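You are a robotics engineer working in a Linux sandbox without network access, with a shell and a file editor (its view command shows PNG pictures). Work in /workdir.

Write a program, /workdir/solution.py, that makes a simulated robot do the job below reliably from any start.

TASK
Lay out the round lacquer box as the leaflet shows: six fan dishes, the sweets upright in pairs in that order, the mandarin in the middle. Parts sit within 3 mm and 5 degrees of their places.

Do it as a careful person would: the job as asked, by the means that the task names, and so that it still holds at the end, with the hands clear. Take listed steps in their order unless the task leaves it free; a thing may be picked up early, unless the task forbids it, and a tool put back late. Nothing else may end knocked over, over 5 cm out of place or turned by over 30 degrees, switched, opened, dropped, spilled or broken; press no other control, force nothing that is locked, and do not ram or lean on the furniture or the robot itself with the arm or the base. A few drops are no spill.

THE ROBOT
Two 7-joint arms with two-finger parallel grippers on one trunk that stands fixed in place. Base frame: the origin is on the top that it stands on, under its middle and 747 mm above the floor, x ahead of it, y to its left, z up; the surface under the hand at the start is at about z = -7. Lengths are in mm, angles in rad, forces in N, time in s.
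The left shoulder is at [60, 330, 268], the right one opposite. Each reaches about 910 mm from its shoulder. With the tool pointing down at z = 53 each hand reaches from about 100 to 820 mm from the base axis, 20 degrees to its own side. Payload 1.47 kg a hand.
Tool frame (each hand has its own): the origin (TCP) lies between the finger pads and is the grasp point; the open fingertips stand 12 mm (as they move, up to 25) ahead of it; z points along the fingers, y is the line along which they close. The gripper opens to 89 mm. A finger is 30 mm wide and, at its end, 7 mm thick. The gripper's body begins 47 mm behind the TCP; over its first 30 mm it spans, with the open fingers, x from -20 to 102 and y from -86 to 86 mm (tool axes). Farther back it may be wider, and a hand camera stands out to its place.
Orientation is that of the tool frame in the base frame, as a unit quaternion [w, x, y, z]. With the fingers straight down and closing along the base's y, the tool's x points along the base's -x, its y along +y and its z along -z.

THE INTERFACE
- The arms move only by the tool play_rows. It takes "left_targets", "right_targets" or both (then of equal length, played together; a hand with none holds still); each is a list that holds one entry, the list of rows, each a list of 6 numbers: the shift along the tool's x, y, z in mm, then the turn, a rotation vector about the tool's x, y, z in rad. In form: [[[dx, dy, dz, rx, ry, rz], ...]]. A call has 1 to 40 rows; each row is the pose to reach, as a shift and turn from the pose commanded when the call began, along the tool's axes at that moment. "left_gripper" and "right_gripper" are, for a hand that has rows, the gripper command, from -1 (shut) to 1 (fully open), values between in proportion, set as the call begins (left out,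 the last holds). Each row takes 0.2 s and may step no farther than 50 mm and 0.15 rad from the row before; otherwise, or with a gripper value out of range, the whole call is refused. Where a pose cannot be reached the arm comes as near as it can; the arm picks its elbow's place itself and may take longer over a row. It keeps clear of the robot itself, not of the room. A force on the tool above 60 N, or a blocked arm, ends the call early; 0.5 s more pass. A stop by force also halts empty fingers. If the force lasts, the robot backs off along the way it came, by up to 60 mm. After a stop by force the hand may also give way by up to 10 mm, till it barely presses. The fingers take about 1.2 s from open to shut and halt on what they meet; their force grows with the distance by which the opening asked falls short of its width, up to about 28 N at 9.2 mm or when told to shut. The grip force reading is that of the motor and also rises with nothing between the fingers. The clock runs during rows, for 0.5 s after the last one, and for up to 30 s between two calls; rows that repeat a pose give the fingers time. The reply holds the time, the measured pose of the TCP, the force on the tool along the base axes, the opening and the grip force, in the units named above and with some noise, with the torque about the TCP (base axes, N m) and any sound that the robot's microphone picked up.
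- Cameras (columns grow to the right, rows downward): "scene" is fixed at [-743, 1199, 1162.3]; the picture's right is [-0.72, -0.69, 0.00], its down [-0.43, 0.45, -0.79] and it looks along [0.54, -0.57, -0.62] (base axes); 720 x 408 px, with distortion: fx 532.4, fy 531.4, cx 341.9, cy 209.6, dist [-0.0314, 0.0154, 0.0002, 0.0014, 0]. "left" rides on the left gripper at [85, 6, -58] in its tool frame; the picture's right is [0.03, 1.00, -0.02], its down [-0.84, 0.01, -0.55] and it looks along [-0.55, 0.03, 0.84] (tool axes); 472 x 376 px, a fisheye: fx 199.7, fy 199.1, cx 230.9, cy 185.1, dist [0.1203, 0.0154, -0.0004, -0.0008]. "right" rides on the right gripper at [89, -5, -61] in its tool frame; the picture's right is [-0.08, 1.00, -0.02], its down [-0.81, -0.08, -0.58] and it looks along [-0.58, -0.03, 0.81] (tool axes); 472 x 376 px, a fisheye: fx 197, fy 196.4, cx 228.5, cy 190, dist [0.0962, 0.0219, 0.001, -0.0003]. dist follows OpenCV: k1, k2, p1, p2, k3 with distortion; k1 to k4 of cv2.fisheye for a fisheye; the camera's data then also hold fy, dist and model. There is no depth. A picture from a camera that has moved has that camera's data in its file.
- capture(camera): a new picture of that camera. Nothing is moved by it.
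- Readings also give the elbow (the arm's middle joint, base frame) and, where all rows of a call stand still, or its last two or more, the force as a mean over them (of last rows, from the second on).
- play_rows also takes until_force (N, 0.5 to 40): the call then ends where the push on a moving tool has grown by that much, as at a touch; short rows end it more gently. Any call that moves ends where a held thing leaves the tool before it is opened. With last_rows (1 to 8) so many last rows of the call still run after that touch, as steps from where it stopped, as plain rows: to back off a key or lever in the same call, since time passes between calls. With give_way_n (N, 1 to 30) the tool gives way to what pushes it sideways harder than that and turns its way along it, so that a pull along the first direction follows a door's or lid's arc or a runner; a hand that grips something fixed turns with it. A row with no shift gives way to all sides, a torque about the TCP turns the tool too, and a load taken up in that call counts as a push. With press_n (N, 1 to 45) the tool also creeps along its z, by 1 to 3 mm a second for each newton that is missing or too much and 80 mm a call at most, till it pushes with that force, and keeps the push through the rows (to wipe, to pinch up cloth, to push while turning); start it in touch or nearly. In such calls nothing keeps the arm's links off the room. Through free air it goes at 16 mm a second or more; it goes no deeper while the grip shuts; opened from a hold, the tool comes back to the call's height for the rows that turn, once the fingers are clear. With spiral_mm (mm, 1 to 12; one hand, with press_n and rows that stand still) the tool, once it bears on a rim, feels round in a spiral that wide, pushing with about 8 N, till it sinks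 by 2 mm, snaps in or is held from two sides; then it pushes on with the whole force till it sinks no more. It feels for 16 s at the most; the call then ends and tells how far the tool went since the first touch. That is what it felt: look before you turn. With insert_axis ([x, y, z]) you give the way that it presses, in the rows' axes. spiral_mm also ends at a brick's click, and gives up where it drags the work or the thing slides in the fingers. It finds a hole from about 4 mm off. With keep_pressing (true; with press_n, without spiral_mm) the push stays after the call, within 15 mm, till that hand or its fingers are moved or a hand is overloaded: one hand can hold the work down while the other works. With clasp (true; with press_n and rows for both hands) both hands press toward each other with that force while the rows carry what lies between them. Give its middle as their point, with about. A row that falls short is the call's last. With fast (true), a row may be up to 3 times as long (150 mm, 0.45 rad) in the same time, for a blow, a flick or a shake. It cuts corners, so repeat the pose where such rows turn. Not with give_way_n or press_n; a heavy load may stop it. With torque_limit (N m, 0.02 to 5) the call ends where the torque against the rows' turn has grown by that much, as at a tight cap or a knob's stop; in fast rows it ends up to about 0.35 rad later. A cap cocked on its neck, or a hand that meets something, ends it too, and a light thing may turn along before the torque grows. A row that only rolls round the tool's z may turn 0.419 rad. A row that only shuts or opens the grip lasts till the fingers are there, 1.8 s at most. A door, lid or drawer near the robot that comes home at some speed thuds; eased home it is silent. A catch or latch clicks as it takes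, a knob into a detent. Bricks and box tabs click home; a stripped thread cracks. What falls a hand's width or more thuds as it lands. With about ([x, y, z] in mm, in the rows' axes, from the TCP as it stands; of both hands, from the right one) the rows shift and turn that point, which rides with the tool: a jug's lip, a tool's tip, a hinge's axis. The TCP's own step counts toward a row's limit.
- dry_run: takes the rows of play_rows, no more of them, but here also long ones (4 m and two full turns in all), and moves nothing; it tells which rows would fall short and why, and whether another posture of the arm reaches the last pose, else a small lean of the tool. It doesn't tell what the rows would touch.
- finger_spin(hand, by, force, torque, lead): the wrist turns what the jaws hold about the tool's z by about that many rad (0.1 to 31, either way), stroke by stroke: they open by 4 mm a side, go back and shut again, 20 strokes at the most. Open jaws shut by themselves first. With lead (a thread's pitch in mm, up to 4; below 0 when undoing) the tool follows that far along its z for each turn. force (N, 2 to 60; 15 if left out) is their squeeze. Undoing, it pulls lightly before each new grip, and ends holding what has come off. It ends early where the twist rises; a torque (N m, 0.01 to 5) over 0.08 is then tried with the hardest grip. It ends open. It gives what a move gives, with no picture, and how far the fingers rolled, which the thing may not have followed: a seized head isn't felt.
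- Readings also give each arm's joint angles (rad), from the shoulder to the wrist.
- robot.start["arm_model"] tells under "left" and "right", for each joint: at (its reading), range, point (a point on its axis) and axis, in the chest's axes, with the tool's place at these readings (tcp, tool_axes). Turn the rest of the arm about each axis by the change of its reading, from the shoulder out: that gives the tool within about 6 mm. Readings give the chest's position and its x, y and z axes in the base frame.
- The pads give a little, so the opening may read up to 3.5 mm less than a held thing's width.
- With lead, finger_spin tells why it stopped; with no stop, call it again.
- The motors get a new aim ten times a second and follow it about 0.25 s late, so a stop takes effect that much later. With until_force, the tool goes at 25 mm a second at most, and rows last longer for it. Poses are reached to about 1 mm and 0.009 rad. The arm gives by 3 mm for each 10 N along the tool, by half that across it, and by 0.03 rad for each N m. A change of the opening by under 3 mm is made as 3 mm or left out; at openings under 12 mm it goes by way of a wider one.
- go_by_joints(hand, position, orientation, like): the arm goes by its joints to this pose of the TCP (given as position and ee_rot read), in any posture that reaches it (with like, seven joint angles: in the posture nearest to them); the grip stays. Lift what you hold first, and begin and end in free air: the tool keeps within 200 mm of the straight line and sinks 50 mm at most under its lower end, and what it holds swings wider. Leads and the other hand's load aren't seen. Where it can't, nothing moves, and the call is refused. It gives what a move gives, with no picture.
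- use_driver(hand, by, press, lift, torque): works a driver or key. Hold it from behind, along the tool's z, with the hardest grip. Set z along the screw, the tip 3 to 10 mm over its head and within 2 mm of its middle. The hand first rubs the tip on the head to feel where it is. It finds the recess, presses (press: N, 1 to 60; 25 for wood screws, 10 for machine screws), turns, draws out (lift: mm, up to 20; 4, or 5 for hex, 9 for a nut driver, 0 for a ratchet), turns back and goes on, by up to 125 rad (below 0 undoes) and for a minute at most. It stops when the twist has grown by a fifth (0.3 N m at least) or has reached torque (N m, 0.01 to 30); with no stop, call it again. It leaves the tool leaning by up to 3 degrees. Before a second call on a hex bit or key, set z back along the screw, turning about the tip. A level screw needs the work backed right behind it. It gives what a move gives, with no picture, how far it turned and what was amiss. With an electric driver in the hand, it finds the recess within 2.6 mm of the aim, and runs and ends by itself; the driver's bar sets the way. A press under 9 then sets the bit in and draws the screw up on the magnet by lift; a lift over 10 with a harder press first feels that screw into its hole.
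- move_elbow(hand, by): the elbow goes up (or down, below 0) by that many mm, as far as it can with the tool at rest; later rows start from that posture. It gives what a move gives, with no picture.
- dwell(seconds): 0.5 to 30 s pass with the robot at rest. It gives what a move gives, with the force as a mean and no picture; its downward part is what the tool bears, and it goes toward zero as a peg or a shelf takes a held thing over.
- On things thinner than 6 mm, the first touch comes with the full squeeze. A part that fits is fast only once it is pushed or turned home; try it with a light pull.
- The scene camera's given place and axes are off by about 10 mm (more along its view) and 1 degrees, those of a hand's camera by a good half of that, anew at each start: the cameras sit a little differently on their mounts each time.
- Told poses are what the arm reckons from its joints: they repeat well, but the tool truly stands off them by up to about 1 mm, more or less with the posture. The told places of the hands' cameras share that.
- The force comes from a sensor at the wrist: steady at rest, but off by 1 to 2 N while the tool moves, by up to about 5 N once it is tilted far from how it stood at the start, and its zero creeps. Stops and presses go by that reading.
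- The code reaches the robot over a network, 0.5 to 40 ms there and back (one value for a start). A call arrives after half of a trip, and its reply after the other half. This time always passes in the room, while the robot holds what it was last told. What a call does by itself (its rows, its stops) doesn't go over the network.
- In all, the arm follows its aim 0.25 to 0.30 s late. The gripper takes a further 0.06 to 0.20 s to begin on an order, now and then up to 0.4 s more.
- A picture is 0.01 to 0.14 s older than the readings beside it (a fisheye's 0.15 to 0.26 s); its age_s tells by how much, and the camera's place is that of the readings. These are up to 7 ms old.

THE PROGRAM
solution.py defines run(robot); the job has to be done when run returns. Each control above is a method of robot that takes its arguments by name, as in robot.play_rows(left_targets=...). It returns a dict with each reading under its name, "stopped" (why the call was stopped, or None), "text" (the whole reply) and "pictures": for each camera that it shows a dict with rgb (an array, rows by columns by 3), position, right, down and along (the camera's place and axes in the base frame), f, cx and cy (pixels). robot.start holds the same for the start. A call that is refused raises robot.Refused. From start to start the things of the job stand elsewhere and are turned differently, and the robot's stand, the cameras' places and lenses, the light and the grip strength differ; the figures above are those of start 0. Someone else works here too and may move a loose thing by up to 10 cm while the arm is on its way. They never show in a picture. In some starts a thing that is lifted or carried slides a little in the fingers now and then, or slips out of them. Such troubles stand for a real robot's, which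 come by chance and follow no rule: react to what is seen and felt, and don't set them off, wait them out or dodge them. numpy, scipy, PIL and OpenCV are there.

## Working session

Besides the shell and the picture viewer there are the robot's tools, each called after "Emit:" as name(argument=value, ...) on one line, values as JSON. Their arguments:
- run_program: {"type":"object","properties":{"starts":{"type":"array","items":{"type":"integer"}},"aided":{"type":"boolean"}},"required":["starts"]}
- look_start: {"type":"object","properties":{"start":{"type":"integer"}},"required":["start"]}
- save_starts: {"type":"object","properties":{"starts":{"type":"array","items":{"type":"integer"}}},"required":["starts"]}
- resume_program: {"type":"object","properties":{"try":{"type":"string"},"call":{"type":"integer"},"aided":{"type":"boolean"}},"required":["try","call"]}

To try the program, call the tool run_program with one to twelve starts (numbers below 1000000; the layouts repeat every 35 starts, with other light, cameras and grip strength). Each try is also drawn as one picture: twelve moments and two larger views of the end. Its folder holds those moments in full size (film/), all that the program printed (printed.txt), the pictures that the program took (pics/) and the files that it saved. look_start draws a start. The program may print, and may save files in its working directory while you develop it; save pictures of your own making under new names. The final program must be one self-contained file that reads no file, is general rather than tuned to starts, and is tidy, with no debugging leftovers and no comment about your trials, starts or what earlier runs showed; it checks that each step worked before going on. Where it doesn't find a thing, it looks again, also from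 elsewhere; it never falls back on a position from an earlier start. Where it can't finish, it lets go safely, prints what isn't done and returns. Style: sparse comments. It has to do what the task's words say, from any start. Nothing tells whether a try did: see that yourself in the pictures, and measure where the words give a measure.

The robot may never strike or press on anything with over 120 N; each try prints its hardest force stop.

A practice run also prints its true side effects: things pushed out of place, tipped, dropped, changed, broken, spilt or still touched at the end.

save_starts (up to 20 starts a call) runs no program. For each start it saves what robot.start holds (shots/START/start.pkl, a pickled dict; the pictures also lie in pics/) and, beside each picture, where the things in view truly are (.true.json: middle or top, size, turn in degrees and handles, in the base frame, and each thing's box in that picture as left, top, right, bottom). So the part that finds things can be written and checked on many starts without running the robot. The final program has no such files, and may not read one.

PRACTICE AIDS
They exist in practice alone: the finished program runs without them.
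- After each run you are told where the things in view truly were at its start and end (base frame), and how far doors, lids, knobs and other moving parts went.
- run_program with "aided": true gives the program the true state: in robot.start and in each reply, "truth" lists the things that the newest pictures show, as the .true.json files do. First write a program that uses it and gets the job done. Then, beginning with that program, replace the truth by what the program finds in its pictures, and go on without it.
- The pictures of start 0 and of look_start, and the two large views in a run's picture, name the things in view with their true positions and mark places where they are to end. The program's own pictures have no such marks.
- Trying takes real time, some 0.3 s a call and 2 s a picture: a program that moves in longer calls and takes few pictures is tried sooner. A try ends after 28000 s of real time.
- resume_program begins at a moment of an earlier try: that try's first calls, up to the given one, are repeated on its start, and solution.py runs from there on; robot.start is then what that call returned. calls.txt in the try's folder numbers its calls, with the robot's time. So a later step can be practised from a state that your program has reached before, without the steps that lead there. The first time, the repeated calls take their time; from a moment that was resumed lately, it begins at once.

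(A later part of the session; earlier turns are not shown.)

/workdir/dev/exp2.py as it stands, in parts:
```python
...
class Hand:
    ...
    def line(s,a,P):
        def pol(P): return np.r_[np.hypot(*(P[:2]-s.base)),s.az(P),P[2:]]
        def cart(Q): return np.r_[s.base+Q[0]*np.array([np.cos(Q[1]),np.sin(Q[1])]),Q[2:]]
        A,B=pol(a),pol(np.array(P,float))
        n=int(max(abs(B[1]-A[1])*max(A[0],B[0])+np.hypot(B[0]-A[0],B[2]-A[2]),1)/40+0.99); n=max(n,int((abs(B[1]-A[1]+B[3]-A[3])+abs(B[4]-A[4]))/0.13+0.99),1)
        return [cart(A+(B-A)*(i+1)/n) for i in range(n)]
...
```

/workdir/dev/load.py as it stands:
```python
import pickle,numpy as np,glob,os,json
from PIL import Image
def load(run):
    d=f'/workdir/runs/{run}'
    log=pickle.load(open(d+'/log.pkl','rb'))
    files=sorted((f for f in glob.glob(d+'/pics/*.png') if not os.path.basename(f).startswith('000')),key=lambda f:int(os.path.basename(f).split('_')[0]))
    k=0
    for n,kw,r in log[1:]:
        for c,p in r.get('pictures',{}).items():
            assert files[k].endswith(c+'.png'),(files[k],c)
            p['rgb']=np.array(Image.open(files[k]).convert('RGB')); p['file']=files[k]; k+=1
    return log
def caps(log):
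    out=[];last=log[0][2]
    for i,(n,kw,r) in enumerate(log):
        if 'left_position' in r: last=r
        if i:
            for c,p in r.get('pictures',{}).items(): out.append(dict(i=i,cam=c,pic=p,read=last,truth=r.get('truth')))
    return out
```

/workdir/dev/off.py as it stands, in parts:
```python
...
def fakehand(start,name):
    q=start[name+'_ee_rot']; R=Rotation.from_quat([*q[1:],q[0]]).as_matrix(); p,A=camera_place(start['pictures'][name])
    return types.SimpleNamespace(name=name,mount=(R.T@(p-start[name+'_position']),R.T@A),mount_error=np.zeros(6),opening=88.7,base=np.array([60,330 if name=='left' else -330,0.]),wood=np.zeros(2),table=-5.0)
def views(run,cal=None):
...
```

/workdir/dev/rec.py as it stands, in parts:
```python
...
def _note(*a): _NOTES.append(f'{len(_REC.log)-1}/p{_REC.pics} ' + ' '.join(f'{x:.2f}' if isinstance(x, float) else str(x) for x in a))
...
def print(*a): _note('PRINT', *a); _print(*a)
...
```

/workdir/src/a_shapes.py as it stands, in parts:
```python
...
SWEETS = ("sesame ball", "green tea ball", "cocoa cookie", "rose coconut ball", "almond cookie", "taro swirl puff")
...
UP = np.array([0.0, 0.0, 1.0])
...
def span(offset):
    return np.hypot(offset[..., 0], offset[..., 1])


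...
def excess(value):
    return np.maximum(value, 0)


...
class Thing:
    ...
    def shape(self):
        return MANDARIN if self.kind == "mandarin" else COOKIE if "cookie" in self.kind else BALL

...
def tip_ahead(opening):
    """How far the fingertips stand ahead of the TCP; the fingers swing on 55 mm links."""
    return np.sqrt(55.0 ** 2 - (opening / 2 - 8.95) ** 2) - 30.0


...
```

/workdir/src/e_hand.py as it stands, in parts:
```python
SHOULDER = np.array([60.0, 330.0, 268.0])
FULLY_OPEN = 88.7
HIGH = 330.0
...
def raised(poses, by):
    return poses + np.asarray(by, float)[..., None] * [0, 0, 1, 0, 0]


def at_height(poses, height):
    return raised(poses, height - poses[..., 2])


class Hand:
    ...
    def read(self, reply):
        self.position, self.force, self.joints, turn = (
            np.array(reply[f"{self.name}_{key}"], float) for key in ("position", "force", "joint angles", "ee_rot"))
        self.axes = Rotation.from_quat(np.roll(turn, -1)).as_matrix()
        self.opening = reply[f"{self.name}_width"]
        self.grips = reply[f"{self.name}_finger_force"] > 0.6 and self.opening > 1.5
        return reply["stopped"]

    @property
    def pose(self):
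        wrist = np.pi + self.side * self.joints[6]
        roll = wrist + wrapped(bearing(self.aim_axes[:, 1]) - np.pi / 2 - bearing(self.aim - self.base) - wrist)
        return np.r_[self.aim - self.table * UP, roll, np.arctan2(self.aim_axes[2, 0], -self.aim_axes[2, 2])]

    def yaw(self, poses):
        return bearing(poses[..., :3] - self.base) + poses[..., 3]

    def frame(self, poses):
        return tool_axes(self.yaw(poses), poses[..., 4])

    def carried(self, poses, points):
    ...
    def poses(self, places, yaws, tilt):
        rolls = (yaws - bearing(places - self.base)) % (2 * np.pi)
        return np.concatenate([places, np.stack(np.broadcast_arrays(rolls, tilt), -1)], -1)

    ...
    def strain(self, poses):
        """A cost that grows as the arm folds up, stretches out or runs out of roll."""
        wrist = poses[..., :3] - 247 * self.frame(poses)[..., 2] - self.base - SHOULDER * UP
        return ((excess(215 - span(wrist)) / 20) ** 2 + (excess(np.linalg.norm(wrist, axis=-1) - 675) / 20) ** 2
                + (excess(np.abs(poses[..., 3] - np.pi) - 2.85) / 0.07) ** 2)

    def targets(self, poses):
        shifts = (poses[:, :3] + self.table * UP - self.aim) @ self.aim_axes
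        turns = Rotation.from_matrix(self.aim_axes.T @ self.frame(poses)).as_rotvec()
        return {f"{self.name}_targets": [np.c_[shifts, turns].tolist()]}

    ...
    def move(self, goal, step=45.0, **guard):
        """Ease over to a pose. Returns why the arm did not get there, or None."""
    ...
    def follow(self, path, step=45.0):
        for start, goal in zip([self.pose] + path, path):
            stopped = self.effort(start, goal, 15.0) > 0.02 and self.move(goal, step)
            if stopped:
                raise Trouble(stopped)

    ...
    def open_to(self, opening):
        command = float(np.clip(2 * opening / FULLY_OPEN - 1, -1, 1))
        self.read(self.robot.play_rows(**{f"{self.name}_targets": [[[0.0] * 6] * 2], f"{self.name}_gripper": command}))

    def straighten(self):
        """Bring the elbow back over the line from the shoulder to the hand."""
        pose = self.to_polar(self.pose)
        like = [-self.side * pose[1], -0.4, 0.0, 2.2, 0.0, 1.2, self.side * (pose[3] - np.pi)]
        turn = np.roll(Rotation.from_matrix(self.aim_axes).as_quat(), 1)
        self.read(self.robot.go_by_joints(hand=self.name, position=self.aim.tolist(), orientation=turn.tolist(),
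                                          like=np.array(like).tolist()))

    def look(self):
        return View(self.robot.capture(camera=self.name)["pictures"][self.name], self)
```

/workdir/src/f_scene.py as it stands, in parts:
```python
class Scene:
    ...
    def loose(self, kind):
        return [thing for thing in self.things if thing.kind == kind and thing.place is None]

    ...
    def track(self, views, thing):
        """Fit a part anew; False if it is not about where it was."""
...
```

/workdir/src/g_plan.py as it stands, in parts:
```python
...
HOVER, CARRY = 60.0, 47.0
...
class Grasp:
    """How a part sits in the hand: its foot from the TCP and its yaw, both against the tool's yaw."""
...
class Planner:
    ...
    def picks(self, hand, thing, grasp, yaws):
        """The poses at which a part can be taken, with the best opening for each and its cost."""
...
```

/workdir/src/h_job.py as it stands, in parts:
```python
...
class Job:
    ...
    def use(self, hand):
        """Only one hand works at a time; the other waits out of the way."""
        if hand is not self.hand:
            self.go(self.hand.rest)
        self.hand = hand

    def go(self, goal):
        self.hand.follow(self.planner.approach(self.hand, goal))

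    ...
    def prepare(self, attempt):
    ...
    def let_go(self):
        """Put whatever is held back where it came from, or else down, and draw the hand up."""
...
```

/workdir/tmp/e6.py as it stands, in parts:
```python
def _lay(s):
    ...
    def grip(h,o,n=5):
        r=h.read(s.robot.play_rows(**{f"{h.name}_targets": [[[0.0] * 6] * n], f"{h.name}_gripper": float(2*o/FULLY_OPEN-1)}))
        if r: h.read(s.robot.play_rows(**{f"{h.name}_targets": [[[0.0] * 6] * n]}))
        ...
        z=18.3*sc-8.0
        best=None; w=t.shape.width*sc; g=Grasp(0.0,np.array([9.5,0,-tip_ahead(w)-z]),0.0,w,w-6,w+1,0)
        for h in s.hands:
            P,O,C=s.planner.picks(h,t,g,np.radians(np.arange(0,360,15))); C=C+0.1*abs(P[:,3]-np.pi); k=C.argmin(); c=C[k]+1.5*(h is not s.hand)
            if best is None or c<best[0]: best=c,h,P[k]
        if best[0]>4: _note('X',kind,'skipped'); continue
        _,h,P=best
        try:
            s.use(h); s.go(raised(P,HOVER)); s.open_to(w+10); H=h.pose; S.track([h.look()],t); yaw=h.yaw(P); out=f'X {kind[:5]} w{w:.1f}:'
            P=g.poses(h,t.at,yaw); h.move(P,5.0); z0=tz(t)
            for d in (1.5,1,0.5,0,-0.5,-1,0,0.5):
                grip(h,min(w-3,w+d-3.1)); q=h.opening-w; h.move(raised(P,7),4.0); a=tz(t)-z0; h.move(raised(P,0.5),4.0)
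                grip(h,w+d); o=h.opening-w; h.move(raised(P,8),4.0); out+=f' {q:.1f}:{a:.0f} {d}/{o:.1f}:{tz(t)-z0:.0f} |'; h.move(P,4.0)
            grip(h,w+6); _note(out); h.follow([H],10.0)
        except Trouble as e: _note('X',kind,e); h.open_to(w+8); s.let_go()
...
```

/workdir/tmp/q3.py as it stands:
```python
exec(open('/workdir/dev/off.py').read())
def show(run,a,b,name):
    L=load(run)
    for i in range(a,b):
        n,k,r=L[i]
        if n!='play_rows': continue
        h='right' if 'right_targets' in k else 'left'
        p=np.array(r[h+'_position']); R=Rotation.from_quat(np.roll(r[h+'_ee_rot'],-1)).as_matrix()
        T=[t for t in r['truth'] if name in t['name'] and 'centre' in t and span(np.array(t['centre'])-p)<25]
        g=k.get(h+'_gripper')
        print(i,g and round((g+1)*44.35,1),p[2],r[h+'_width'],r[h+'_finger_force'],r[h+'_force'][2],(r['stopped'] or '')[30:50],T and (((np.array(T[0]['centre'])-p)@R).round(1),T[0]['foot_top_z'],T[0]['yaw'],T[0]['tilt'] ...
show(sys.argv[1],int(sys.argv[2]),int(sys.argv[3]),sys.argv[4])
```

```bash
cd /workdir && cat > tmp/q4.py <<'E'
import pickle,glob,numpy as np,cv2
R=[]
for f in sorted(glob.glob('/workdir/runs/02[012]_*/log.pkl')+glob.glob('/workdir/runs/019_*/log.pkl')):
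    L=pickle.load(open(f,'rb')); cmd={'left':88.7,'right':88.7}
    for i,(nm,k,r) in enumerate(L):
        if nm!='play_rows' or 'refused' in r: continue
        h='right' if 'right_targets' in k else 'left'; g=k.get(h+'_gripper')
        if g is not None:
            g=(g+1)*44.35
            if abs(g-cmd[h])>3.2 and not r['stopped'] and r[h+'_finger_force']<1.5: R.append((g,r[h+'_width'],g>cmd[h],h=='left'))
            cmd[h]=g
R=np.array(R); im=np.full((400,1500,3),255,np.uint8)
for x in range(22,42): cv2.line(im,((x-22)*75,0),((x-22)*75,400),(220,220,220)); cv2.putText(im,str(x),((x-22)*75,395),0,0.5,(0,0,0))
for y in(-1,0,1): cv2.line(im,(0,200-y*120),(1500,200-y*120),(180,180,180))
for g,o,up,l in R: cv2.circle(im,(int((g-22)*75),int(200-(o-g)*120)),4,(0,0,255) if up else (255,0,0),1 if l else -1)
cv2.imwrite('/workdir/tmp/b.png',im)
for p in np.arange(0.7,1.2,0.002):
    m=abs(((R[:,1]-R[:,0]).clip(-1,1)*np.exp(2j*np.pi*R[:,0]/p)).mean())
    if m>0.13: print(round(p,3),round(m,3),end='; ')
E
python tmp/q4.py
```

```text
(no output)
```

View /workdir/tmp/b.png

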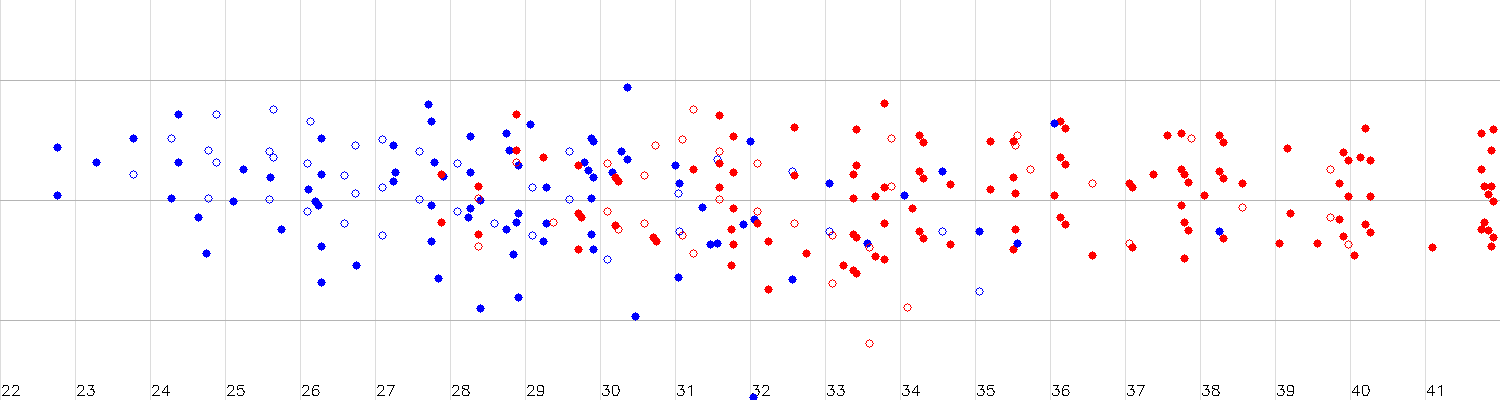

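```bash
cd /workdir && cat > tmp/q5.py <<'E'
exec(open('/workdir/dev/off.py').read())
L=load(sys.argv[1])
for i in range(int(sys.argv[2]),int(sys.argv[3])):
    n,k,r=L[i]; h='right' if 'right_targets' in k or k.get('hand')=='right' or k.get('camera')=='right' else 'left'
    if 'refused' in r: print(i,n,r); continue
    t=r['text']; t=t[:t.index('clock')] if 'clock' in t else t
    print(i,n,h[0],len(k.get(h+'_targets',[[]])[0]),*[r.get(h+'_'+x) for x in('position','force','joint angles')],t[:230].replace('\n',' '))
E
python tmp/q5.py 022_start15 40 50; python tmp/q5.py 017_start75 114 126;  python tmp/q5.py 017_start75 546 550
```

```text
40 dry_run r 6 None None None every row is in reach
41 play_rows r 4 [308.3, -408.7, 165.5] [-0.1, 0.0, -0.1] [-0.134, -0.728, -0.403, 2.831, 0.042, 1.007, -1.621] 
42 play_rows r 15 [308.5, -408.3, 94.1] [0.0, -0.2, -0.1] [-0.496, -0.524, 0.225, 2.939, 0.171, 0.723, -0.124] 
43 play_rows r 5 [254.6, -394.6, 94.2] [0.1, 0.1, -0.1] [-0.454, -0.848, 0.19, 3.11, 0.185, 0.878, -0.129] 
44 play_rows r 2 [254.6, -394.7, 94.1] [0.2, -0.2, 0.0] [-0.454, -0.848, 0.192, 3.11, 0.185, 0.878, -0.126] 
45 play_rows r 4 [253.9, -394.6, 50.0] [0.2, 0.0, -0.2] [-0.489, -0.634, 0.286, 3.163, 0.295, 0.613, -0.176] 
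46 play_rows r 11 [254.2, -394.3, 38.4] [-0.1, -0.2, 0.1] [-0.559, -0.564, 0.414, 3.163, 0.428, 0.543, -0.253] 
47 play_rows r 7 [254.2, -394.3, 38.5] [0.1, -0.1, 0.1] [-0.559, -0.564, 0.414, 3.163, 0.426, 0.543, -0.253] 
48 play_rows r 5 [254.3, -394.6, 94.1] [-0.1, 0.1, -0.1] [-0.574, -0.873, 0.358, 3.103, 0.346, 0.908, -0.236] 
49 play_rows r 4 [254.3, -394.4, 94.0] [0.0, -0.1, -0.2] [-0.574, -0.873, 0.358, 3.103, 0.346, 0.906, -0.236] 
114 play_rows r 2 [444.3, -68.6, 24.6] [-0.1, 0.0, 0.4] [-1.545, -0.634, 2.138, 2.208, 0.827, 0.747, 2.018] 
115 play_rows r 5 [444.1, -68.2, 69.2] [-0.1, -0.1, -0.2] [-1.442, -0.543, 2.004, 2.211, 0.7, 0.817, 2.098] 
116 play_rows r 17 [263.7, -339.3, 68.8] [-0.2, 0.1, -0.2] [-2.901, 0.764, 2.7, 3.133, -0.442, 0.775, 1.37] 
117 play_rows r 17 [443.5, -67.9, 70.1] [-0.4, 0.1, 0.0] [-2.028, -0.265, 2.625, 2.251, 0.211, 0.667, 2.436] 
118 play_rows r 22 [444.0, -68.4, 25.6] [-0.4, 0.0, 0.1] [-2.005, -0.393, 2.618, 2.255, 0.365, 0.569, 2.327] 
119 play_rows r 2 [443.9, -68.4, 25.4] [-0.3, 0.0, 0.4] [-2.005, -0.394, 2.618, 2.255, 0.365, 0.569, 2.327] 
120 play_rows r 7 [444.2, -68.2, 81.4] [-0.3, 0.1, 0.1] [-1.944, -0.251, 2.536, 2.244, 0.223, 0.698, 2.426] 
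121 dry_run r 7 None None None right hand would fall short: row 6, 7 (row 6: the arm would meet the robot's body; short by 11.0 mm and 0.035 rad; another posture of the arm reaches the last pose)
122 dry_run r 12 None None None right hand would fall short: row 9, 10, 11, 12 (row 9: joint 3, 7 at its end (1 is at the shoulder); short by 29.0 mm and 2.758 rad; another posture of the arm reaches the last pose)
123 play_rows r 5 [443.7, -68.9, 160.5] [-0.2, -0.1, 0.1] [-1.843, -0.079, 2.429, 2.175, 0.066, 0.906, 2.538] 
124 play_rows r 21 [241.0, -686.4, 320.1] [-0.4, 0.0, 0.4] [-2.803, 1.059, 2.25, 2.217, -0.922, 1.531, 0.75] 
125 dry_run l 17 None None None every row is in reach
546 dry_run r 14 None None None every row is in reach
547 play_rows r 16 [442.0, -417.7, 81.3] [-0.2, -0.1, 0.4] [2.241, -0.461, -2.616, 1.997, -2.99, -0.714, 1.559] 
548 play_rows r 16 [440.8, -416.8, 81.8] [-0.3, -0.2, 0.5] [2.745, -0.485, -3.021, 1.857, -3.077, -0.873, 0.679] 
549 play_rows r 4 [440.0, -415.8, 81.7] [-0.5, -0.2, 0.3] [2.751, -0.497, -3.023, 1.843, -3.081, -0.892, 0.686] 
```

```bash
cd /workdir && cat > tmp/q4.py <<'E'
import pickle,glob,numpy as np,cv2,sys
F=sorted(glob.glob(f'/workdir/runs/{sys.argv[1]}_*/log.pkl'))[:6]
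im=np.full((150*len(F),1500,3),255,np.uint8)
for n,f in enumerate(F):
    L=pickle.load(open(f,'rb')); cv2.line(im,(0,150*n+75),(1500,150*n+75),(200,200,200)); cv2.line(im,(0,150*n),(1500,150*n),(0,0,0)); cv2.putText(im,f[18:25],(0,150*n+14),0,0.5,(0,0,0))
    for i,(nm,k,r) in enumerate(L):
        if nm=='go_by_joints': cv2.line(im,(int(i*1.5),150*n),(int(i*1.5),150*n+150),(0,200,0))
        if nm=='dry_run' and 'short' in r.get('text',''): cv2.line(im,(int(i*1.5),150*n+135),(int(i*1.5),150*n+150),(0,0,0))
        if nm!='play_rows' or 'refused' in r: continue
        h='right' if 'right_targets' in k else 'left'; J=r[h+'_joint angles']
        for j,c in((2,(0,0,255) if h=='right' else (255,0,0)),(5,(150,150,150))): cv2.circle(im,(int(i*1.5),int(150*n+75-J[j]*23)),1,c,-1)
cv2.imwrite('/workdir/tmp/b.png',im)
print(L[0][2]['arm_model']['right'].keys() if isinstance(L[0][2]['arm_model']['right'],dict) else '', str(L[0][2]['arm_model']['right'])[:1100])
E
python tmp/q4.py 017; python - <<'E'
import pickle
L=pickle.load(open('/workdir/runs/022_start15/log.pkl','rb')); print(L[46][2]['text'][-400:])
E
```

```text
dict_keys(['at', 'range', 'point', 'axis', 'slides', 'tcp', 'tool_axes']) {'at': [-1.51582, -0.26529, -0.02845, 2.11551, -0.00733, 1.29032, 1.59488], 'range': [[-3.05433, 3.05433], [-2.02458, 2.05949], [-3.05433, 3.05433], [-0.05236, 3.15905], [-3.05433, 3.05433], [-1.65806, 3.10669], [-3.05433, 3.05433]], 'point': [[60.0, -330.0, 0.0], [60.0, -330.0, 0.0], [55.8, -253.3, 282.8], [57.1, -303.9, 296.5], [66.9, -654.4, 276.6], [66.9, -654.4, 276.6], [69.1, -730.5, 179.7]], 'axis': [[0.0, 0.0, 1.0], [0.9985, 0.055, 0.0], [-0.0144, 0.2618, 0.965], [0.9996, 0.0275, 0.0075], [0.0285, -0.9608, -0.2758], [0.9996, 0.0295, 0.0004], [0.0004, -0.001, -1.0]], 'slides': [False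, False, False, False, False, False, False], 'tcp': [69.2, -730.6, 29.9], 'tool_axes': [[-1.0, -0.0054, -0.0004], [-0.0054, 1.0, -0.001], [0.0004, -0.001, -1.0]]}
int angles: [-0.559, -0.564, 0.414, 3.163, 0.428, 0.543, -0.253]
right_elbow: [-27.1, -251.0, 540.9]
right hand out of reach, approached as far as the arm can: row 7 (row 7: the arm would meet the robot's body; short by 5.0 mm and 0.0 rad)
right joints allow a turn about the tool's z of: [0.0, -2.793]
chest position: [0.1, 0.0, 267.9]
chest axes: [[1.0, 0.0, 0.0], [0.0, 1.0, 0.0], [0.0, 0.0, 1.0]]
```

View /workdir/tmp/b.png

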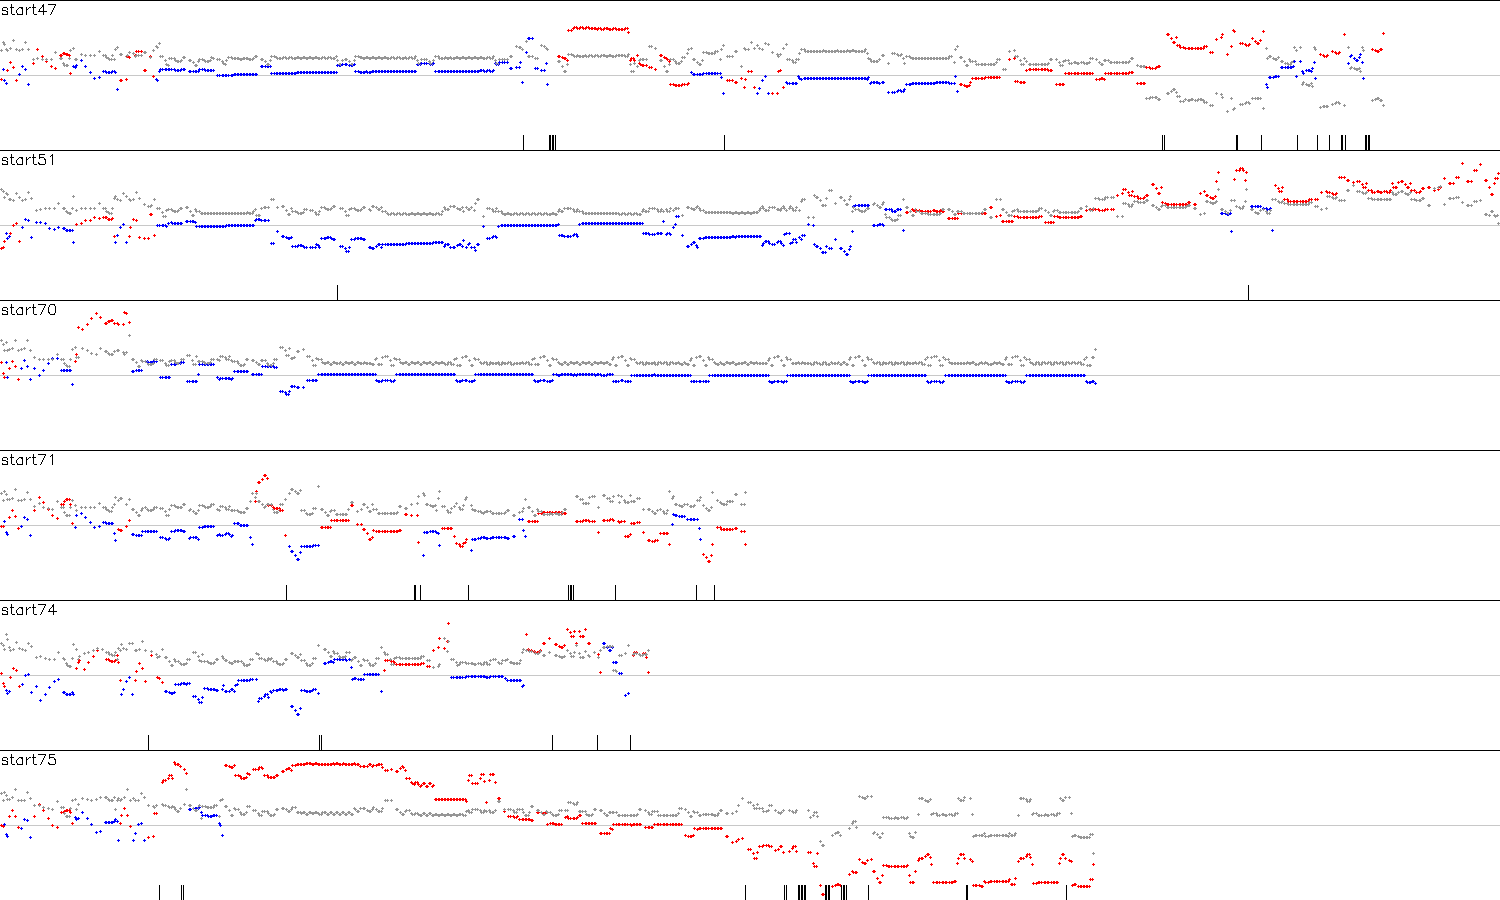

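```bash
cd /workdir && cat > tmp/m.py <<'E'
import sys; sys.path.insert(0,'/workdir/tmp'); from ed import *
cut('e','''        wrist = poses[..., :3] - 247''','''    def targets''','''        flange = poses[..., :3] - 247 * self.frame(poses)[..., 2] - self.base - SHOULDER * UP
        reach = np.hypot(span(flange) - 76, flange[..., 2])
        return ((excess(215 - span(flange)) / 20) ** 2 + (excess(146 - reach) / 5) ** 2 + (excess(reach - 600) / 20) ** 2
                + (excess(np.abs(poses[..., 3] - np.pi) - 2.85) / 0.07) ** 2)

''')
sub('e','''    def yaw(self''','''    @property
    def contorted(self):
        return abs(self.joints[2]) > 1.4 or abs(self.joints[4]) > 1.5 or self.joints[5] < 0

    def yaw(self''')
E
python tmp/m.py; cat > tmp/e7.py <<'E'
def _lay(s):
    for h in s.hands: h.follow([at_height(h.pose,HIGH),h.rest])
    for a in range(3):
        try: s.prepare(a); break
        except Trouble: s.let_go()
    S=s.scene; sc=S.box.scale; _note('X scale',str(round(sc,3)))
    def grip(h,o,n=4):
        r=h.read(s.robot.play_rows(**{f"{h.name}_targets": [[[0.0] * 6] * n], f"{h.name}_gripper": float(2*o/FULLY_OPEN-1)})); c=''
        while r and len(c)<3: c+='!'; r=h.read(s.robot.play_rows(**{f"{h.name}_targets": [[[0.0] * 6] * n]}))
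        return c
    def tz(t):
        T=[x for x in _REC.log[-1][2]['truth'] if t.kind.split()[0] in x['name'] and 'centre' in x and span(np.array(x['centre'])-t.at)<12]
        return T[0]['foot_top_z'][1] if T else np.nan
    for kind,al,q in zip(SWEETS,(0,8,8,5,0,8),(2,2,2,2,2,3)):
      for t in S.loose(kind):
        z=8.7*sc-0.6 if 'cookie' in kind else 18.3*sc-8
        best=None; w=t.shape.width*sc; g=Grasp(0.0,np.array([al,0,-tip_ahead(w)-z]),0.0,w,w-6,w+1,0)
        for h in s.hands:
            P,O,C=s.planner.picks(h,t,g,np.radians(np.arange(0,360,15))); C=C+0.1*abs(P[:,3]-np.pi); k=C.argmin(); c=C[k]+1.5*(h is not s.hand)
            if best is None or c<best[0]: best=c,h,P[k]
        if best[0]>4: _note('X',kind,'skipped'); continue
        _,h,P=best
        try:
            s.use(h)
            if h.contorted or kind==SWEETS[0]:
                s.go(h.rest); j=h.joints; h.straighten(); _note('J',j,h.joints,h.position-h.aim)
            s.go(raised(P,HOVER)); s.open_to(w+10); H=h.pose; S.track([h.look()],t); yaw=h.yaw(P); out=f'X {kind[:5]}'
            P=g.poses(h,t.at,yaw); h.move(P,5.0); z0=tz(t)
            for i in range(6):
                c=grip(h,w-q); f=_REC.log[-1][2][h.name+'_finger_force']; o=w-h.opening; r=h.move(raised(P,10),8.0); a=tz(t)-z0; h.move(raised(P,0.3),4.0)
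                out+=f' {o:.1f}{c}'+(f'F{f:.0f}' if f>2 else '')+('L' if r else '')+('DROP' if a<5 else ''); grip(h,w+10,1)
            _note(out,'?' if np.isnan(z0) else ''); h.follow([H],10.0)
        except Trouble as e: _note('X',kind,e); h.open_to(w+8); s.let_go()
Job.lay_out=_lay
_score=lambda:''
Job.wrong=lambda *a:[]
E
./mk tmp/e7.py
```

```text
1726 solution.py
```

Emit:
run_program(starts=[30,4,15,28,0,9,32,12], aided=true)

```text
start 30: the program ran to its end; ended at 784 s after 469 calls; force stops 0; side effects: none; picture: runs/023_start30/film.png
truly, at the start (base frame, mm): round lacquer box middle [240.0, -434.0, -1.0], turned -94.0 degrees; fan dish middle [193.0, -220.0, 1.0], turned 162.0 degrees; fan dish middle [123.0, -70.0, 1.0], turned 39.0 degrees; fan dish middle [341.0, -240.0, 1.0], turned -95.0 degrees; fan dish middle [402.0, -73.0, 1.0], turned -72.0 degrees; fan dish middle [441.0, -179.0, 1.0], turned -89.0 degrees; fan dish middle [602.0, -102.0, 1.0], turned 53.0 degrees; sesame ball middle [247.0, -636.0, 7.0], turned 82.0 degrees; sesame ball middle [190.0, -688.0, 7.0], turned -46.0 degrees; green tea ball middle [334.0, -755.0, 7.0], turned -132.0 degrees; green tea ball middle [359.0, -633.0, 7.0], turned 130.0 degrees; cocoa cookie middle [264.0, -696.0, 2.0], turned 158.0 degrees; cocoa cookie middle [211.0, -775.0, 2.0], turned 44.0 degrees; rose coconut ball middle [308.0, -690.0, 7.0], turned 134.0 degrees; rose coconut ball middle [305.0, -624.0, 7.0], turned -180.0 degrees; almond cookie middle [377.0, -675.0, 2.0], turned -136.0 degrees
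truly, at the end (base frame, mm): round lacquer box middle [240.0, -434.0, -1.0], turned -94.0 degrees; fan dish middle [193.0, -220.0, 1.0], turned 162.0 degrees; fan dish middle [123.0, -70.0, 1.0], turned 39.0 degrees; fan dish middle [341.0, -240.0, 1.0], turned -95.0 degrees; fan dish middle [402.0, -73.0, 1.0], turned -72.0 degrees; fan dish middle [441.0, -179.0, 1.0], turned -89.0 degrees; fan dish middle [602.0, -102.0, 1.0], turned 53.0 degrees; sesame ball middle [232.0, -679.0, 7.0], turned 82.0 degrees; sesame ball middle [190.0, -687.0, 7.0], turned -46.0 degrees; green tea ball middle [335.0, -755.0, 7.0], turned -135.0 degrees; green tea ball middle [359.0, -633.0, 7.0], turned 129.0 degrees; cocoa cookie middle [264.0, -696.0, 2.0], turned 156.0 degrees; cocoa cookie middle [211.0, -775.0, 2.0], turned 45.0 degrees; rose coconut ball middle [308.0, -691.0, 7.0], turned 134.0 degrees; rose coconut ball middle [305.0, -624.0, 7.0], turned 180.0 degrees; almond cookie middle [377.0, -674.0, 2.0], turned -135.0 degrees

calls 470 pics 42 real 647 s, robot 635 s

start 4: the program ran to its end; ended at 814 s after 475 calls; force stops 0; side effects: none; picture: runs/023_start4/film.png
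truly, at the start (base frame, mm): round lacquer box middle [353.0, 191.0, 1.0], turned -86.0 degrees; fan dish middle [119.0, 209.0, 3.0], turned -63.0 degrees; fan dish middle [217.0, 511.0, 3.0], turned -114.0 degrees; fan dish middle [312.0, 419.0, 3.0], turned -82.0 degrees; fan dish middle [316.0, 566.0, 3.0], turned -103.0 degrees; fan dish middle [452.0, 431.0, 3.0], turned 158.0 degrees; fan dish middle [462.0, 536.0, 3.0], turned -106.0 degrees; sesame ball middle [114.0, -120.0, 9.0], turned 69.0 degrees; sesame ball middle [125.0, -68.0, 9.0], turned -82.0 degrees; green tea ball middle [200.0, -162.0, 9.0], turned 57.0 degrees; green tea ball middle [171.0, -115.0, 9.0], turned 178.0 degrees; cocoa cookie middle [302.0, -11.0, 4.0], turned 163.0 degrees; cocoa cookie middle [146.0, -155.0, 4.0], turned 146.0 degrees; rose coconut ball middle [334.0, -70.0, 9.0], turned 38.0 degrees; rose coconut ball middle [279.0, -142.0, 9.0], turned 98.0 degrees; almond cookie middle [241.0, -24.0, 4.0], turned 0.0 degrees
truly, at the end (base frame, mm): round lacquer box middle [353.0, 191.0, 1.0], turned -86.0 degrees; fan dish middle [119.0, 209.0, 3.0], turned -63.0 degrees; fan dish middle [217.0, 511.0, 3.0], turned -114.0 degrees; fan dish middle [312.0, 419.0, 3.0], turned -82.0 degrees; fan dish middle [316.0, 566.0, 3.0], turned -103.0 degrees; fan dish middle [452.0, 431.0, 3.0], turned 158.0 degrees; fan dish middle [462.0, 536.0, 3.0], turned -106.0 degrees; sesame ball middle [114.0, -120.0, 9.0], turned 68.0 degrees; sesame ball middle [125.0, -67.0, 9.0], turned -79.0 degrees; green tea ball middle [200.0, -162.0, 9.0], turned 59.0 degrees; green tea ball middle [170.0, -115.0, 9.0], turned 176.0 degrees; cocoa cookie middle [302.0, -10.0, 4.0], turned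 162.0 degrees; cocoa cookie middle [152.0, -187.0, 4.0], turned 141.0 degrees; rose coconut ball middle [334.0, -71.0, 9.0], turned 40.0 degrees; rose coconut ball middle [278.0, -143.0, 9.0], turned 97.0 degrees; almond cookie middle [241.0, -24.0, 4.0], turned 0.0 degrees

calls 476 pics 42 real 692 s, robot 681 s

start 15: the program ran to its end; ended at 789 s after 475 calls; force stops 0; side effects: none; picture: runs/023_start15/film.png
truly, at the start (base frame, mm): round lacquer box middle [254.0, -395.0, 1.0], turned 168.0 degrees; fan dish middle [234.0, -180.0, 3.0], turned -83.0 degrees; fan dish middle [218.0, 2.0, 3.0], turned -89.0 degrees; fan dish middle [331.0, -201.0, 3.0], turned -96.0 degrees; fan dish middle [318.0, -5.0, 3.0], turned -89.0 degrees; fan dish middle [479.0, -205.0, 3.0], turned -97.0 degrees; fan dish middle [438.0, -4.0, 3.0], turned 64.0 degrees; sesame ball middle [368.0, -584.0, 9.0], turned 18.0 degrees; sesame ball middle [370.0, -636.0, 9.0], turned -6.0 degrees; green tea ball middle [200.0, -720.0, 9.0], turned 175.0 degrees; green tea ball middle [299.0, -581.0, 9.0], turned -42.0 degrees; cocoa cookie middle [244.0, -677.0, 4.0], turned -92.0 degrees; cocoa cookie middle [290.0, -698.0, 4.0], turned 9.0 degrees; rose coconut ball middle [274.0, -649.0, 9.0], turned -57.0 degrees; rose coconut ball middle [245.0, -583.0, 9.0], turned 155.0 degrees; almond cookie middle [154.0, -675.0, 4.0], turned 52.0 degrees
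truly, at the end (base frame, mm): round lacquer box middle [254.0, -395.0, 1.0], turned 168.0 degrees; fan dish middle [234.0, -180.0, 3.0], turned -83.0 degrees; fan dish middle [218.0, 2.0, 3.0], turned -89.0 degrees; fan dish middle [331.0, -201.0, 3.0], turned -96.0 degrees; fan dish middle [318.0, -5.0, 3.0], turned -89.0 degrees; fan dish middle [479.0, -205.0, 3.0], turned -97.0 degrees; fan dish middle [438.0, -4.0, 3.0], turned 64.0 degrees; sesame ball middle [369.0, -584.0, 9.0], turned 15.0 degrees; sesame ball middle [371.0, -636.0, 9.0], turned 0.0 degrees; green tea ball middle [200.0, -721.0, 9.0], turned -180.0 degrees; green tea ball middle [299.0, -582.0, 9.0], turned -40.0 degrees; cocoa cookie middle [245.0, -677.0, 4.0], turned -93.0 degrees; cocoa cookie middle [290.0, -699.0, 4.0], turned 6.0 degrees; rose coconut ball middle [274.0, -649.0, 9.0], turned -56.0 degrees; rose coconut ball middle [245.0, -583.0, 9.0], turned 150.0 degrees; almond cookie middle [155.0, -675.0, 4.0], turned 46.0 degrees

calls 476 pics 42 real 691 s, robot 681 s

start 28: the program ran to its end; ended at 770 s after 440 calls; force stops 0; side effects: none; picture: runs/023_start28/film.png
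truly, at the start (base frame, mm): round lacquer box middle [263.0, -114.0, 2.0], turned -168.0 degrees; fan dish middle [185.0, 86.0, 3.0], turned 155.0 degrees; fan dish middle [238.0, 237.0, 3.0], turned -90.0 degrees; fan dish middle [382.0, 119.0, 3.0], turned -101.0 degrees; fan dish middle [402.0, 300.0, 3.0], turned -88.0 degrees; fan dish middle [468.0, 78.0, 3.0], turned -86.0 degrees; fan dish middle [581.0, 200.0, 3.0], turned 83.0 degrees; sesame ball middle [283.0, -314.0, 9.0], turned 115.0 degrees; sesame ball middle [224.0, -312.0, 9.0], turned 43.0 degrees; green tea ball middle [406.0, -308.0, 9.0], turned 4.0 degrees; green tea ball middle [432.0, -366.0, 9.0], turned -100.0 degrees; cocoa cookie middle [359.0, -443.0, 4.0], turned -90.0 degrees; cocoa cookie middle [401.0, -419.0, 4.0], turned -141.0 degrees; rose coconut ball middle [250.0, -352.0, 9.0], turned 149.0 degrees; rose coconut ball middle [278.0, -417.0, 9.0], turned 135.0 degrees; almond cookie middle [340.0, -314.0, 4.0], turned 112.0 degrees
truly, at the end (base frame, mm): round lacquer box middle [329.0, -132.0, 2.0], turned -168.0 degrees; fan dish middle [185.0, 86.0, 3.0], turned 155.0 degrees; fan dish middle [238.0, 237.0, 3.0], turned -90.0 degrees; fan dish middle [468.0, 78.0, 3.0], turned -86.0 degrees; fan dish middle [581.0, 200.0, 3.0], turned 83.0 degrees; sesame ball middle [284.0, -313.0, 9.0], turned 116.0 degrees; sesame ball middle [224.0, -312.0, 9.0], turned 43.0 degrees; green tea ball middle [407.0, -308.0, 9.0], turned 4.0 degrees; green tea ball middle [432.0, -366.0, 9.0], turned -99.0 degrees; cocoa cookie middle [359.0, -442.0, 4.0], turned -90.0 degrees; cocoa cookie middle [401.0, -420.0, 4.0], turned -142.0 degrees; rose coconut ball middle [250.0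, -352.0, 9.0], turned 150.0 degrees; rose coconut ball middle [279.0, -417.0, 9.0], turned 135.0 degrees; almond cookie middle [340.0, -314.0, 4.0], turned 111.0 degrees; almond cookie middle [297.0, -362.0, 4.0], turned 105.0 degrees; taro swirl puff middle [232.0, -436.0, 9.0], turned 93.0 degrees

calls 441 pics 46 real 669 s, robot 657 s

start 0: the program ran to its end; ended at 756 s after 453 calls; force stops 0; side effects: none; picture: runs/023_start0/film.png
truly, at the start (base frame, mm): round lacquer box middle [345.0, 169.0, 4.0], turned -86.0 degrees; fan dish middle [201.0, 371.0, 5.0], turned 47.0 degrees; fan dish middle [167.0, 509.0, 5.0], turned -104.0 degrees; fan dish middle [321.0, 399.0, 5.0], turned -73.0 degrees; fan dish middle [307.0, 550.0, 5.0], turned -100.0 degrees; fan dish middle [436.0, 427.0, 5.0], turned -96.0 degrees; fan dish middle [550.0, 570.0, 5.0], turned -18.0 degrees; sesame ball middle [300.0, -17.0, 12.0], turned -140.0 degrees; green tea ball middle [146.0, -31.0, 12.0], turned 80.0 degrees; green tea ball middle [192.0, -21.0, 12.0], turned -65.0 degrees; cocoa cookie middle [132.0, -139.0, 7.0], turned -103.0 degrees; cocoa cookie middle [251.0, -41.0, 7.0], turned 94.0 degrees; rose coconut ball middle [293.0, -165.0, 12.0], turned 4.0 degrees; rose coconut ball middle [325.0, -93.0, 12.0], turned -21.0 degrees; almond cookie middle [244.0, -151.0, 7.0], turned -132.0 degrees; almond cookie middle [220.0, -108.0, 7.0], turned -129.0 degrees
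truly, at the end (base frame, mm): round lacquer box middle [345.0, 169.0, 4.0], turned -86.0 degrees; fan dish middle [201.0, 371.0, 5.0], turned 47.0 degrees; fan dish middle [167.0, 509.0, 5.0], turned -104.0 degrees; fan dish middle [321.0, 399.0, 5.0], turned -73.0 degrees; fan dish middle [307.0, 550.0, 5.0], turned -100.0 degrees; fan dish middle [436.0, 427.0, 5.0], turned -96.0 degrees; fan dish middle [550.0, 570.0, 5.0], turned -18.0 degrees; sesame ball middle [300.0, -17.0, 12.0], turned -138.0 degrees; sesame ball middle [109.0, -95.0, 12.0], turned 152.0 degrees; green tea ball middle [147.0, -30.0, 12.0], turned 78.0 degrees; green tea ball middle [192.0, -20.0, 12.0], turned -66.0 degrees; cocoa cookie middle [132.0, -141.0, 7.0], turned -103.0 degrees; cocoa cookie middle [252.0, -42.0, 7.0], turned 95.0 degrees; rose coconut ball middle [294.0, -166.0, 12.0], turned 5.0 degrees; rose coconut ball middle [326.0, -94.0, 12.0], turned -20.0 degrees; almond cookie middle [245.0, -151.0, 7.0], turned -134.0 degrees

calls 454 pics 34 real 674 s, robot 664 s

start 9: the program ran to its end; ended at 532 s after 303 calls; force stops 0; side effects: sweet taro broken; picture: runs/023_start9/film.png
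truly, at the start (base frame, mm): round lacquer box middle [363.0, -59.0, 8.0], turned 70.0 degrees; fan dish middle [167.0, -56.0, 10.0], turned 77.0 degrees; fan dish middle [226.0, 349.0, 10.0], turned -15.0 degrees; fan dish middle [370.0, 140.0, 10.0], turned -75.0 degrees; fan dish middle [379.0, 286.0, 10.0], turned -86.0 degrees; fan dish middle [212.0, 237.0, 10.0], turned -109.0 degrees; fan dish middle [536.0, 339.0, 10.0], turned 120.0 degrees; sesame ball middle [264.0, -371.0, 16.0], turned 42.0 degrees; sesame ball middle [327.0, -322.0, 16.0], turned -149.0 degrees; green tea ball middle [174.0, -255.0, 16.0], turned -55.0 degrees; green tea ball middle [295.0, -236.0, 16.0], turned -161.0 degrees; cocoa cookie middle [328.0, -378.0, 11.0], turned -62.0 degrees; cocoa cookie middle [379.0, -352.0, 11.0], turned -124.0 degrees; rose coconut ball middle [221.0, -394.0, 16.0], turned 7.0 degrees; rose coconut ball middle [235.0, -266.0, 16.0], turned 152.0 degrees; almond cookie middle [196.0, -316.0, 11.0], turned -163.0 degrees
truly, at the end (base frame, mm): round lacquer box middle [363.0, -59.0, 8.0], turned 70.0 degrees; fan dish middle [167.0, -56.0, 10.0], turned 77.0 degrees; fan dish middle [226.0, 349.0, 10.0], turned -15.0 degrees; fan dish middle [370.0, 140.0, 10.0], turned -75.0 degrees; fan dish middle [379.0, 286.0, 10.0], turned -86.0 degrees; fan dish middle [212.0, 237.0, 10.0], turned -109.0 degrees; fan dish middle [536.0, 339.0, 10.0], turned 120.0 degrees; sesame ball middle [264.0, -370.0, 16.0], turned 42.0 degrees; sesame ball middle [328.0, -322.0, 16.0], turned -149.0 degrees; green tea ball middle [174.0, -255.0, 16.0], turned -54.0 degrees; green tea ball middle [296.0, -235.0, 16.0], turned -159.0 degrees; cocoa cookie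 middle [327.0, -377.0, 11.0], turned -60.0 degrees; cocoa cookie middle [380.0, -351.0, 11.0], turned -122.0 degrees; rose coconut ball middle [221.0, -393.0, 16.0], turned 7.0 degrees; rose coconut ball middle [235.0, -266.0, 16.0], turned 152.0 degrees; almond cookie middle [196.0, -316.0, 11.0], turned -163.0 degrees

calls 304 pics 29 real 447 s, robot 437 s

start 32: the program ran to its end; ended at 819 s after 471 calls; force stops 0; side effects: none; picture: runs/023_start32/film.png
truly, at the start (base frame, mm): round lacquer box middle [336.0, -72.0, -1.0], turned -110.0 degrees; fan dish middle [139.0, 160.0, 0.0], turned -26.0 degrees; fan dish middle [191.0, 301.0, 0.0], turned 124.0 degrees; fan dish middle [304.0, 125.0, 0.0], turned -52.0 degrees; fan dish middle [363.0, 269.0, 0.0], turned -96.0 degrees; fan dish middle [526.0, 248.0, 0.0], turned 39.0 degrees; fan dish middle [443.0, 285.0, 0.0], turned -92.0 degrees; sesame ball middle [295.0, -412.0, 7.0], turned 135.0 degrees; sesame ball middle [305.0, -287.0, 7.0], turned -27.0 degrees; green tea ball middle [407.0, -461.0, 7.0], turned -46.0 degrees; green tea ball middle [307.0, -352.0, 7.0], turned 118.0 degrees; cocoa cookie middle [264.0, -309.0, 2.0], turned 163.0 degrees; cocoa cookie middle [347.0, -441.0, 2.0], turned -156.0 degrees; rose coconut ball middle [243.0, -364.0, 7.0], turned -137.0 degrees; rose coconut ball middle [426.0, -406.0, 7.0], turned -12.0 degrees; almond cookie middle [395.0, -327.0, 2.0], turned 136.0 degrees
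truly, at the end (base frame, mm): round lacquer box middle [336.0, -72.0, -1.0], turned -110.0 degrees; fan dish middle [304.0, 125.0, 0.0], turned -52.0 degrees; fan dish middle [363.0, 269.0, 0.0], turned -96.0 degrees; fan dish middle [526.0, 248.0, 0.0], turned 39.0 degrees; fan dish middle [443.0, 285.0, 0.0], turned -92.0 degrees; sesame ball middle [296.0, -413.0, 7.0], turned 135.0 degrees; sesame ball middle [307.0, -286.0, 7.0], turned -30.0 degrees; green tea ball middle [407.0, -462.0, 7.0], turned -46.0 degrees; green tea ball middle [308.0, -353.0, 7.0], turned 117.0 degrees; cocoa cookie middle [265.0, -310.0, 2.0], turned 161.0 degrees; cocoa cookie middle [348.0, -442.0, 2.0], turned -152.0 degrees; rose coconut ball middle [244.0, -364.0, 7.0], turned -137.0 degrees; rose coconut ball middle [427.0, -406.0, 7.0], turned -15.0 degrees; almond cookie middle [396.0, -328.0, 2.0], turned 135.0 degrees; almond cookie middle [353.0, -304.0, 2.0], turned 8.0 degrees; taro swirl puff middle [381.0, -393.0, 7.0], turned -57.0 degrees

calls 472 pics 42 real 699 s, robot 688 s

start 12: the program ran to its end; ended at 729 s after 424 calls; force stops 0; side effects: none; picture: runs/023_start12/film.png
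truly, at the start (base frame, mm): round lacquer box middle [351.0, -133.0, 7.0], turned -77.0 degrees; fan dish middle [150.0, -61.0, 9.0], turned 49.0 degrees; fan dish middle [157.0, 128.0, 9.0], turned 118.0 degrees; fan dish middle [295.0, 63.0, 9.0], turned 47.0 degrees; fan dish middle [425.0, 265.0, 9.0], turned 101.0 degrees; fan dish middle [413.0, 130.0, 9.0], turned -93.0 degrees; fan dish middle [536.0, 209.0, 9.0], turned -118.0 degrees; sesame ball middle [296.0, -462.0, 15.0], turned -54.0 degrees; sesame ball middle [228.0, -483.0, 15.0], turned -91.0 degrees; green tea ball middle [368.0, -473.0, 15.0], turned -25.0 degrees; green tea ball middle [450.0, -338.0, 15.0], turned -130.0 degrees; cocoa cookie middle [299.0, -405.0, 10.0], turned -29.0 degrees; cocoa cookie middle [453.0, -421.0, 10.0], turned -60.0 degrees; rose coconut ball middle [292.0, -361.0, 15.0], turned -128.0 degrees; rose coconut ball middle [356.0, -398.0, 15.0], turned -83.0 degrees; almond cookie middle [391.0, -339.0, 10.0], turned -58.0 degrees
truly, at the end (base frame, mm): round lacquer box middle [351.0, -133.0, 7.0], turned -77.0 degrees; fan dish middle [150.0, -61.0, 9.0], turned 49.0 degrees; fan dish middle [157.0, 128.0, 9.0], turned 118.0 degrees; fan dish middle [295.0, 63.0, 9.0], turned 47.0 degrees; fan dish middle [425.0, 265.0, 9.0], turned 101.0 degrees; fan dish middle [413.0, 130.0, 9.0], turned -93.0 degrees; fan dish middle [536.0, 209.0, 9.0], turned -118.0 degrees; sesame ball middle [296.0, -462.0, 15.0], turned -53.0 degrees; sesame ball middle [228.0, -484.0, 15.0], turned -90.0 degrees; green tea ball middle [368.0, -473.0, 15.0], turned -24.0 degrees; green tea ball middle [451.0, -338.0, 15.0], turned -129.0 degrees; cocoa cookie middle [300.0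, -405.0, 10.0], turned -29.0 degrees; cocoa cookie middle [454.0, -422.0, 10.0], turned -60.0 degrees; rose coconut ball middle [293.0, -362.0, 15.0], turned -131.0 degrees; rose coconut ball middle [358.0, -399.0, 15.0], turned -86.0 degrees; almond cookie middle [391.0, -339.0, 10.0], turned -58.0 degrees

calls 425 pics 33 real 641 s, robot 632 s
```

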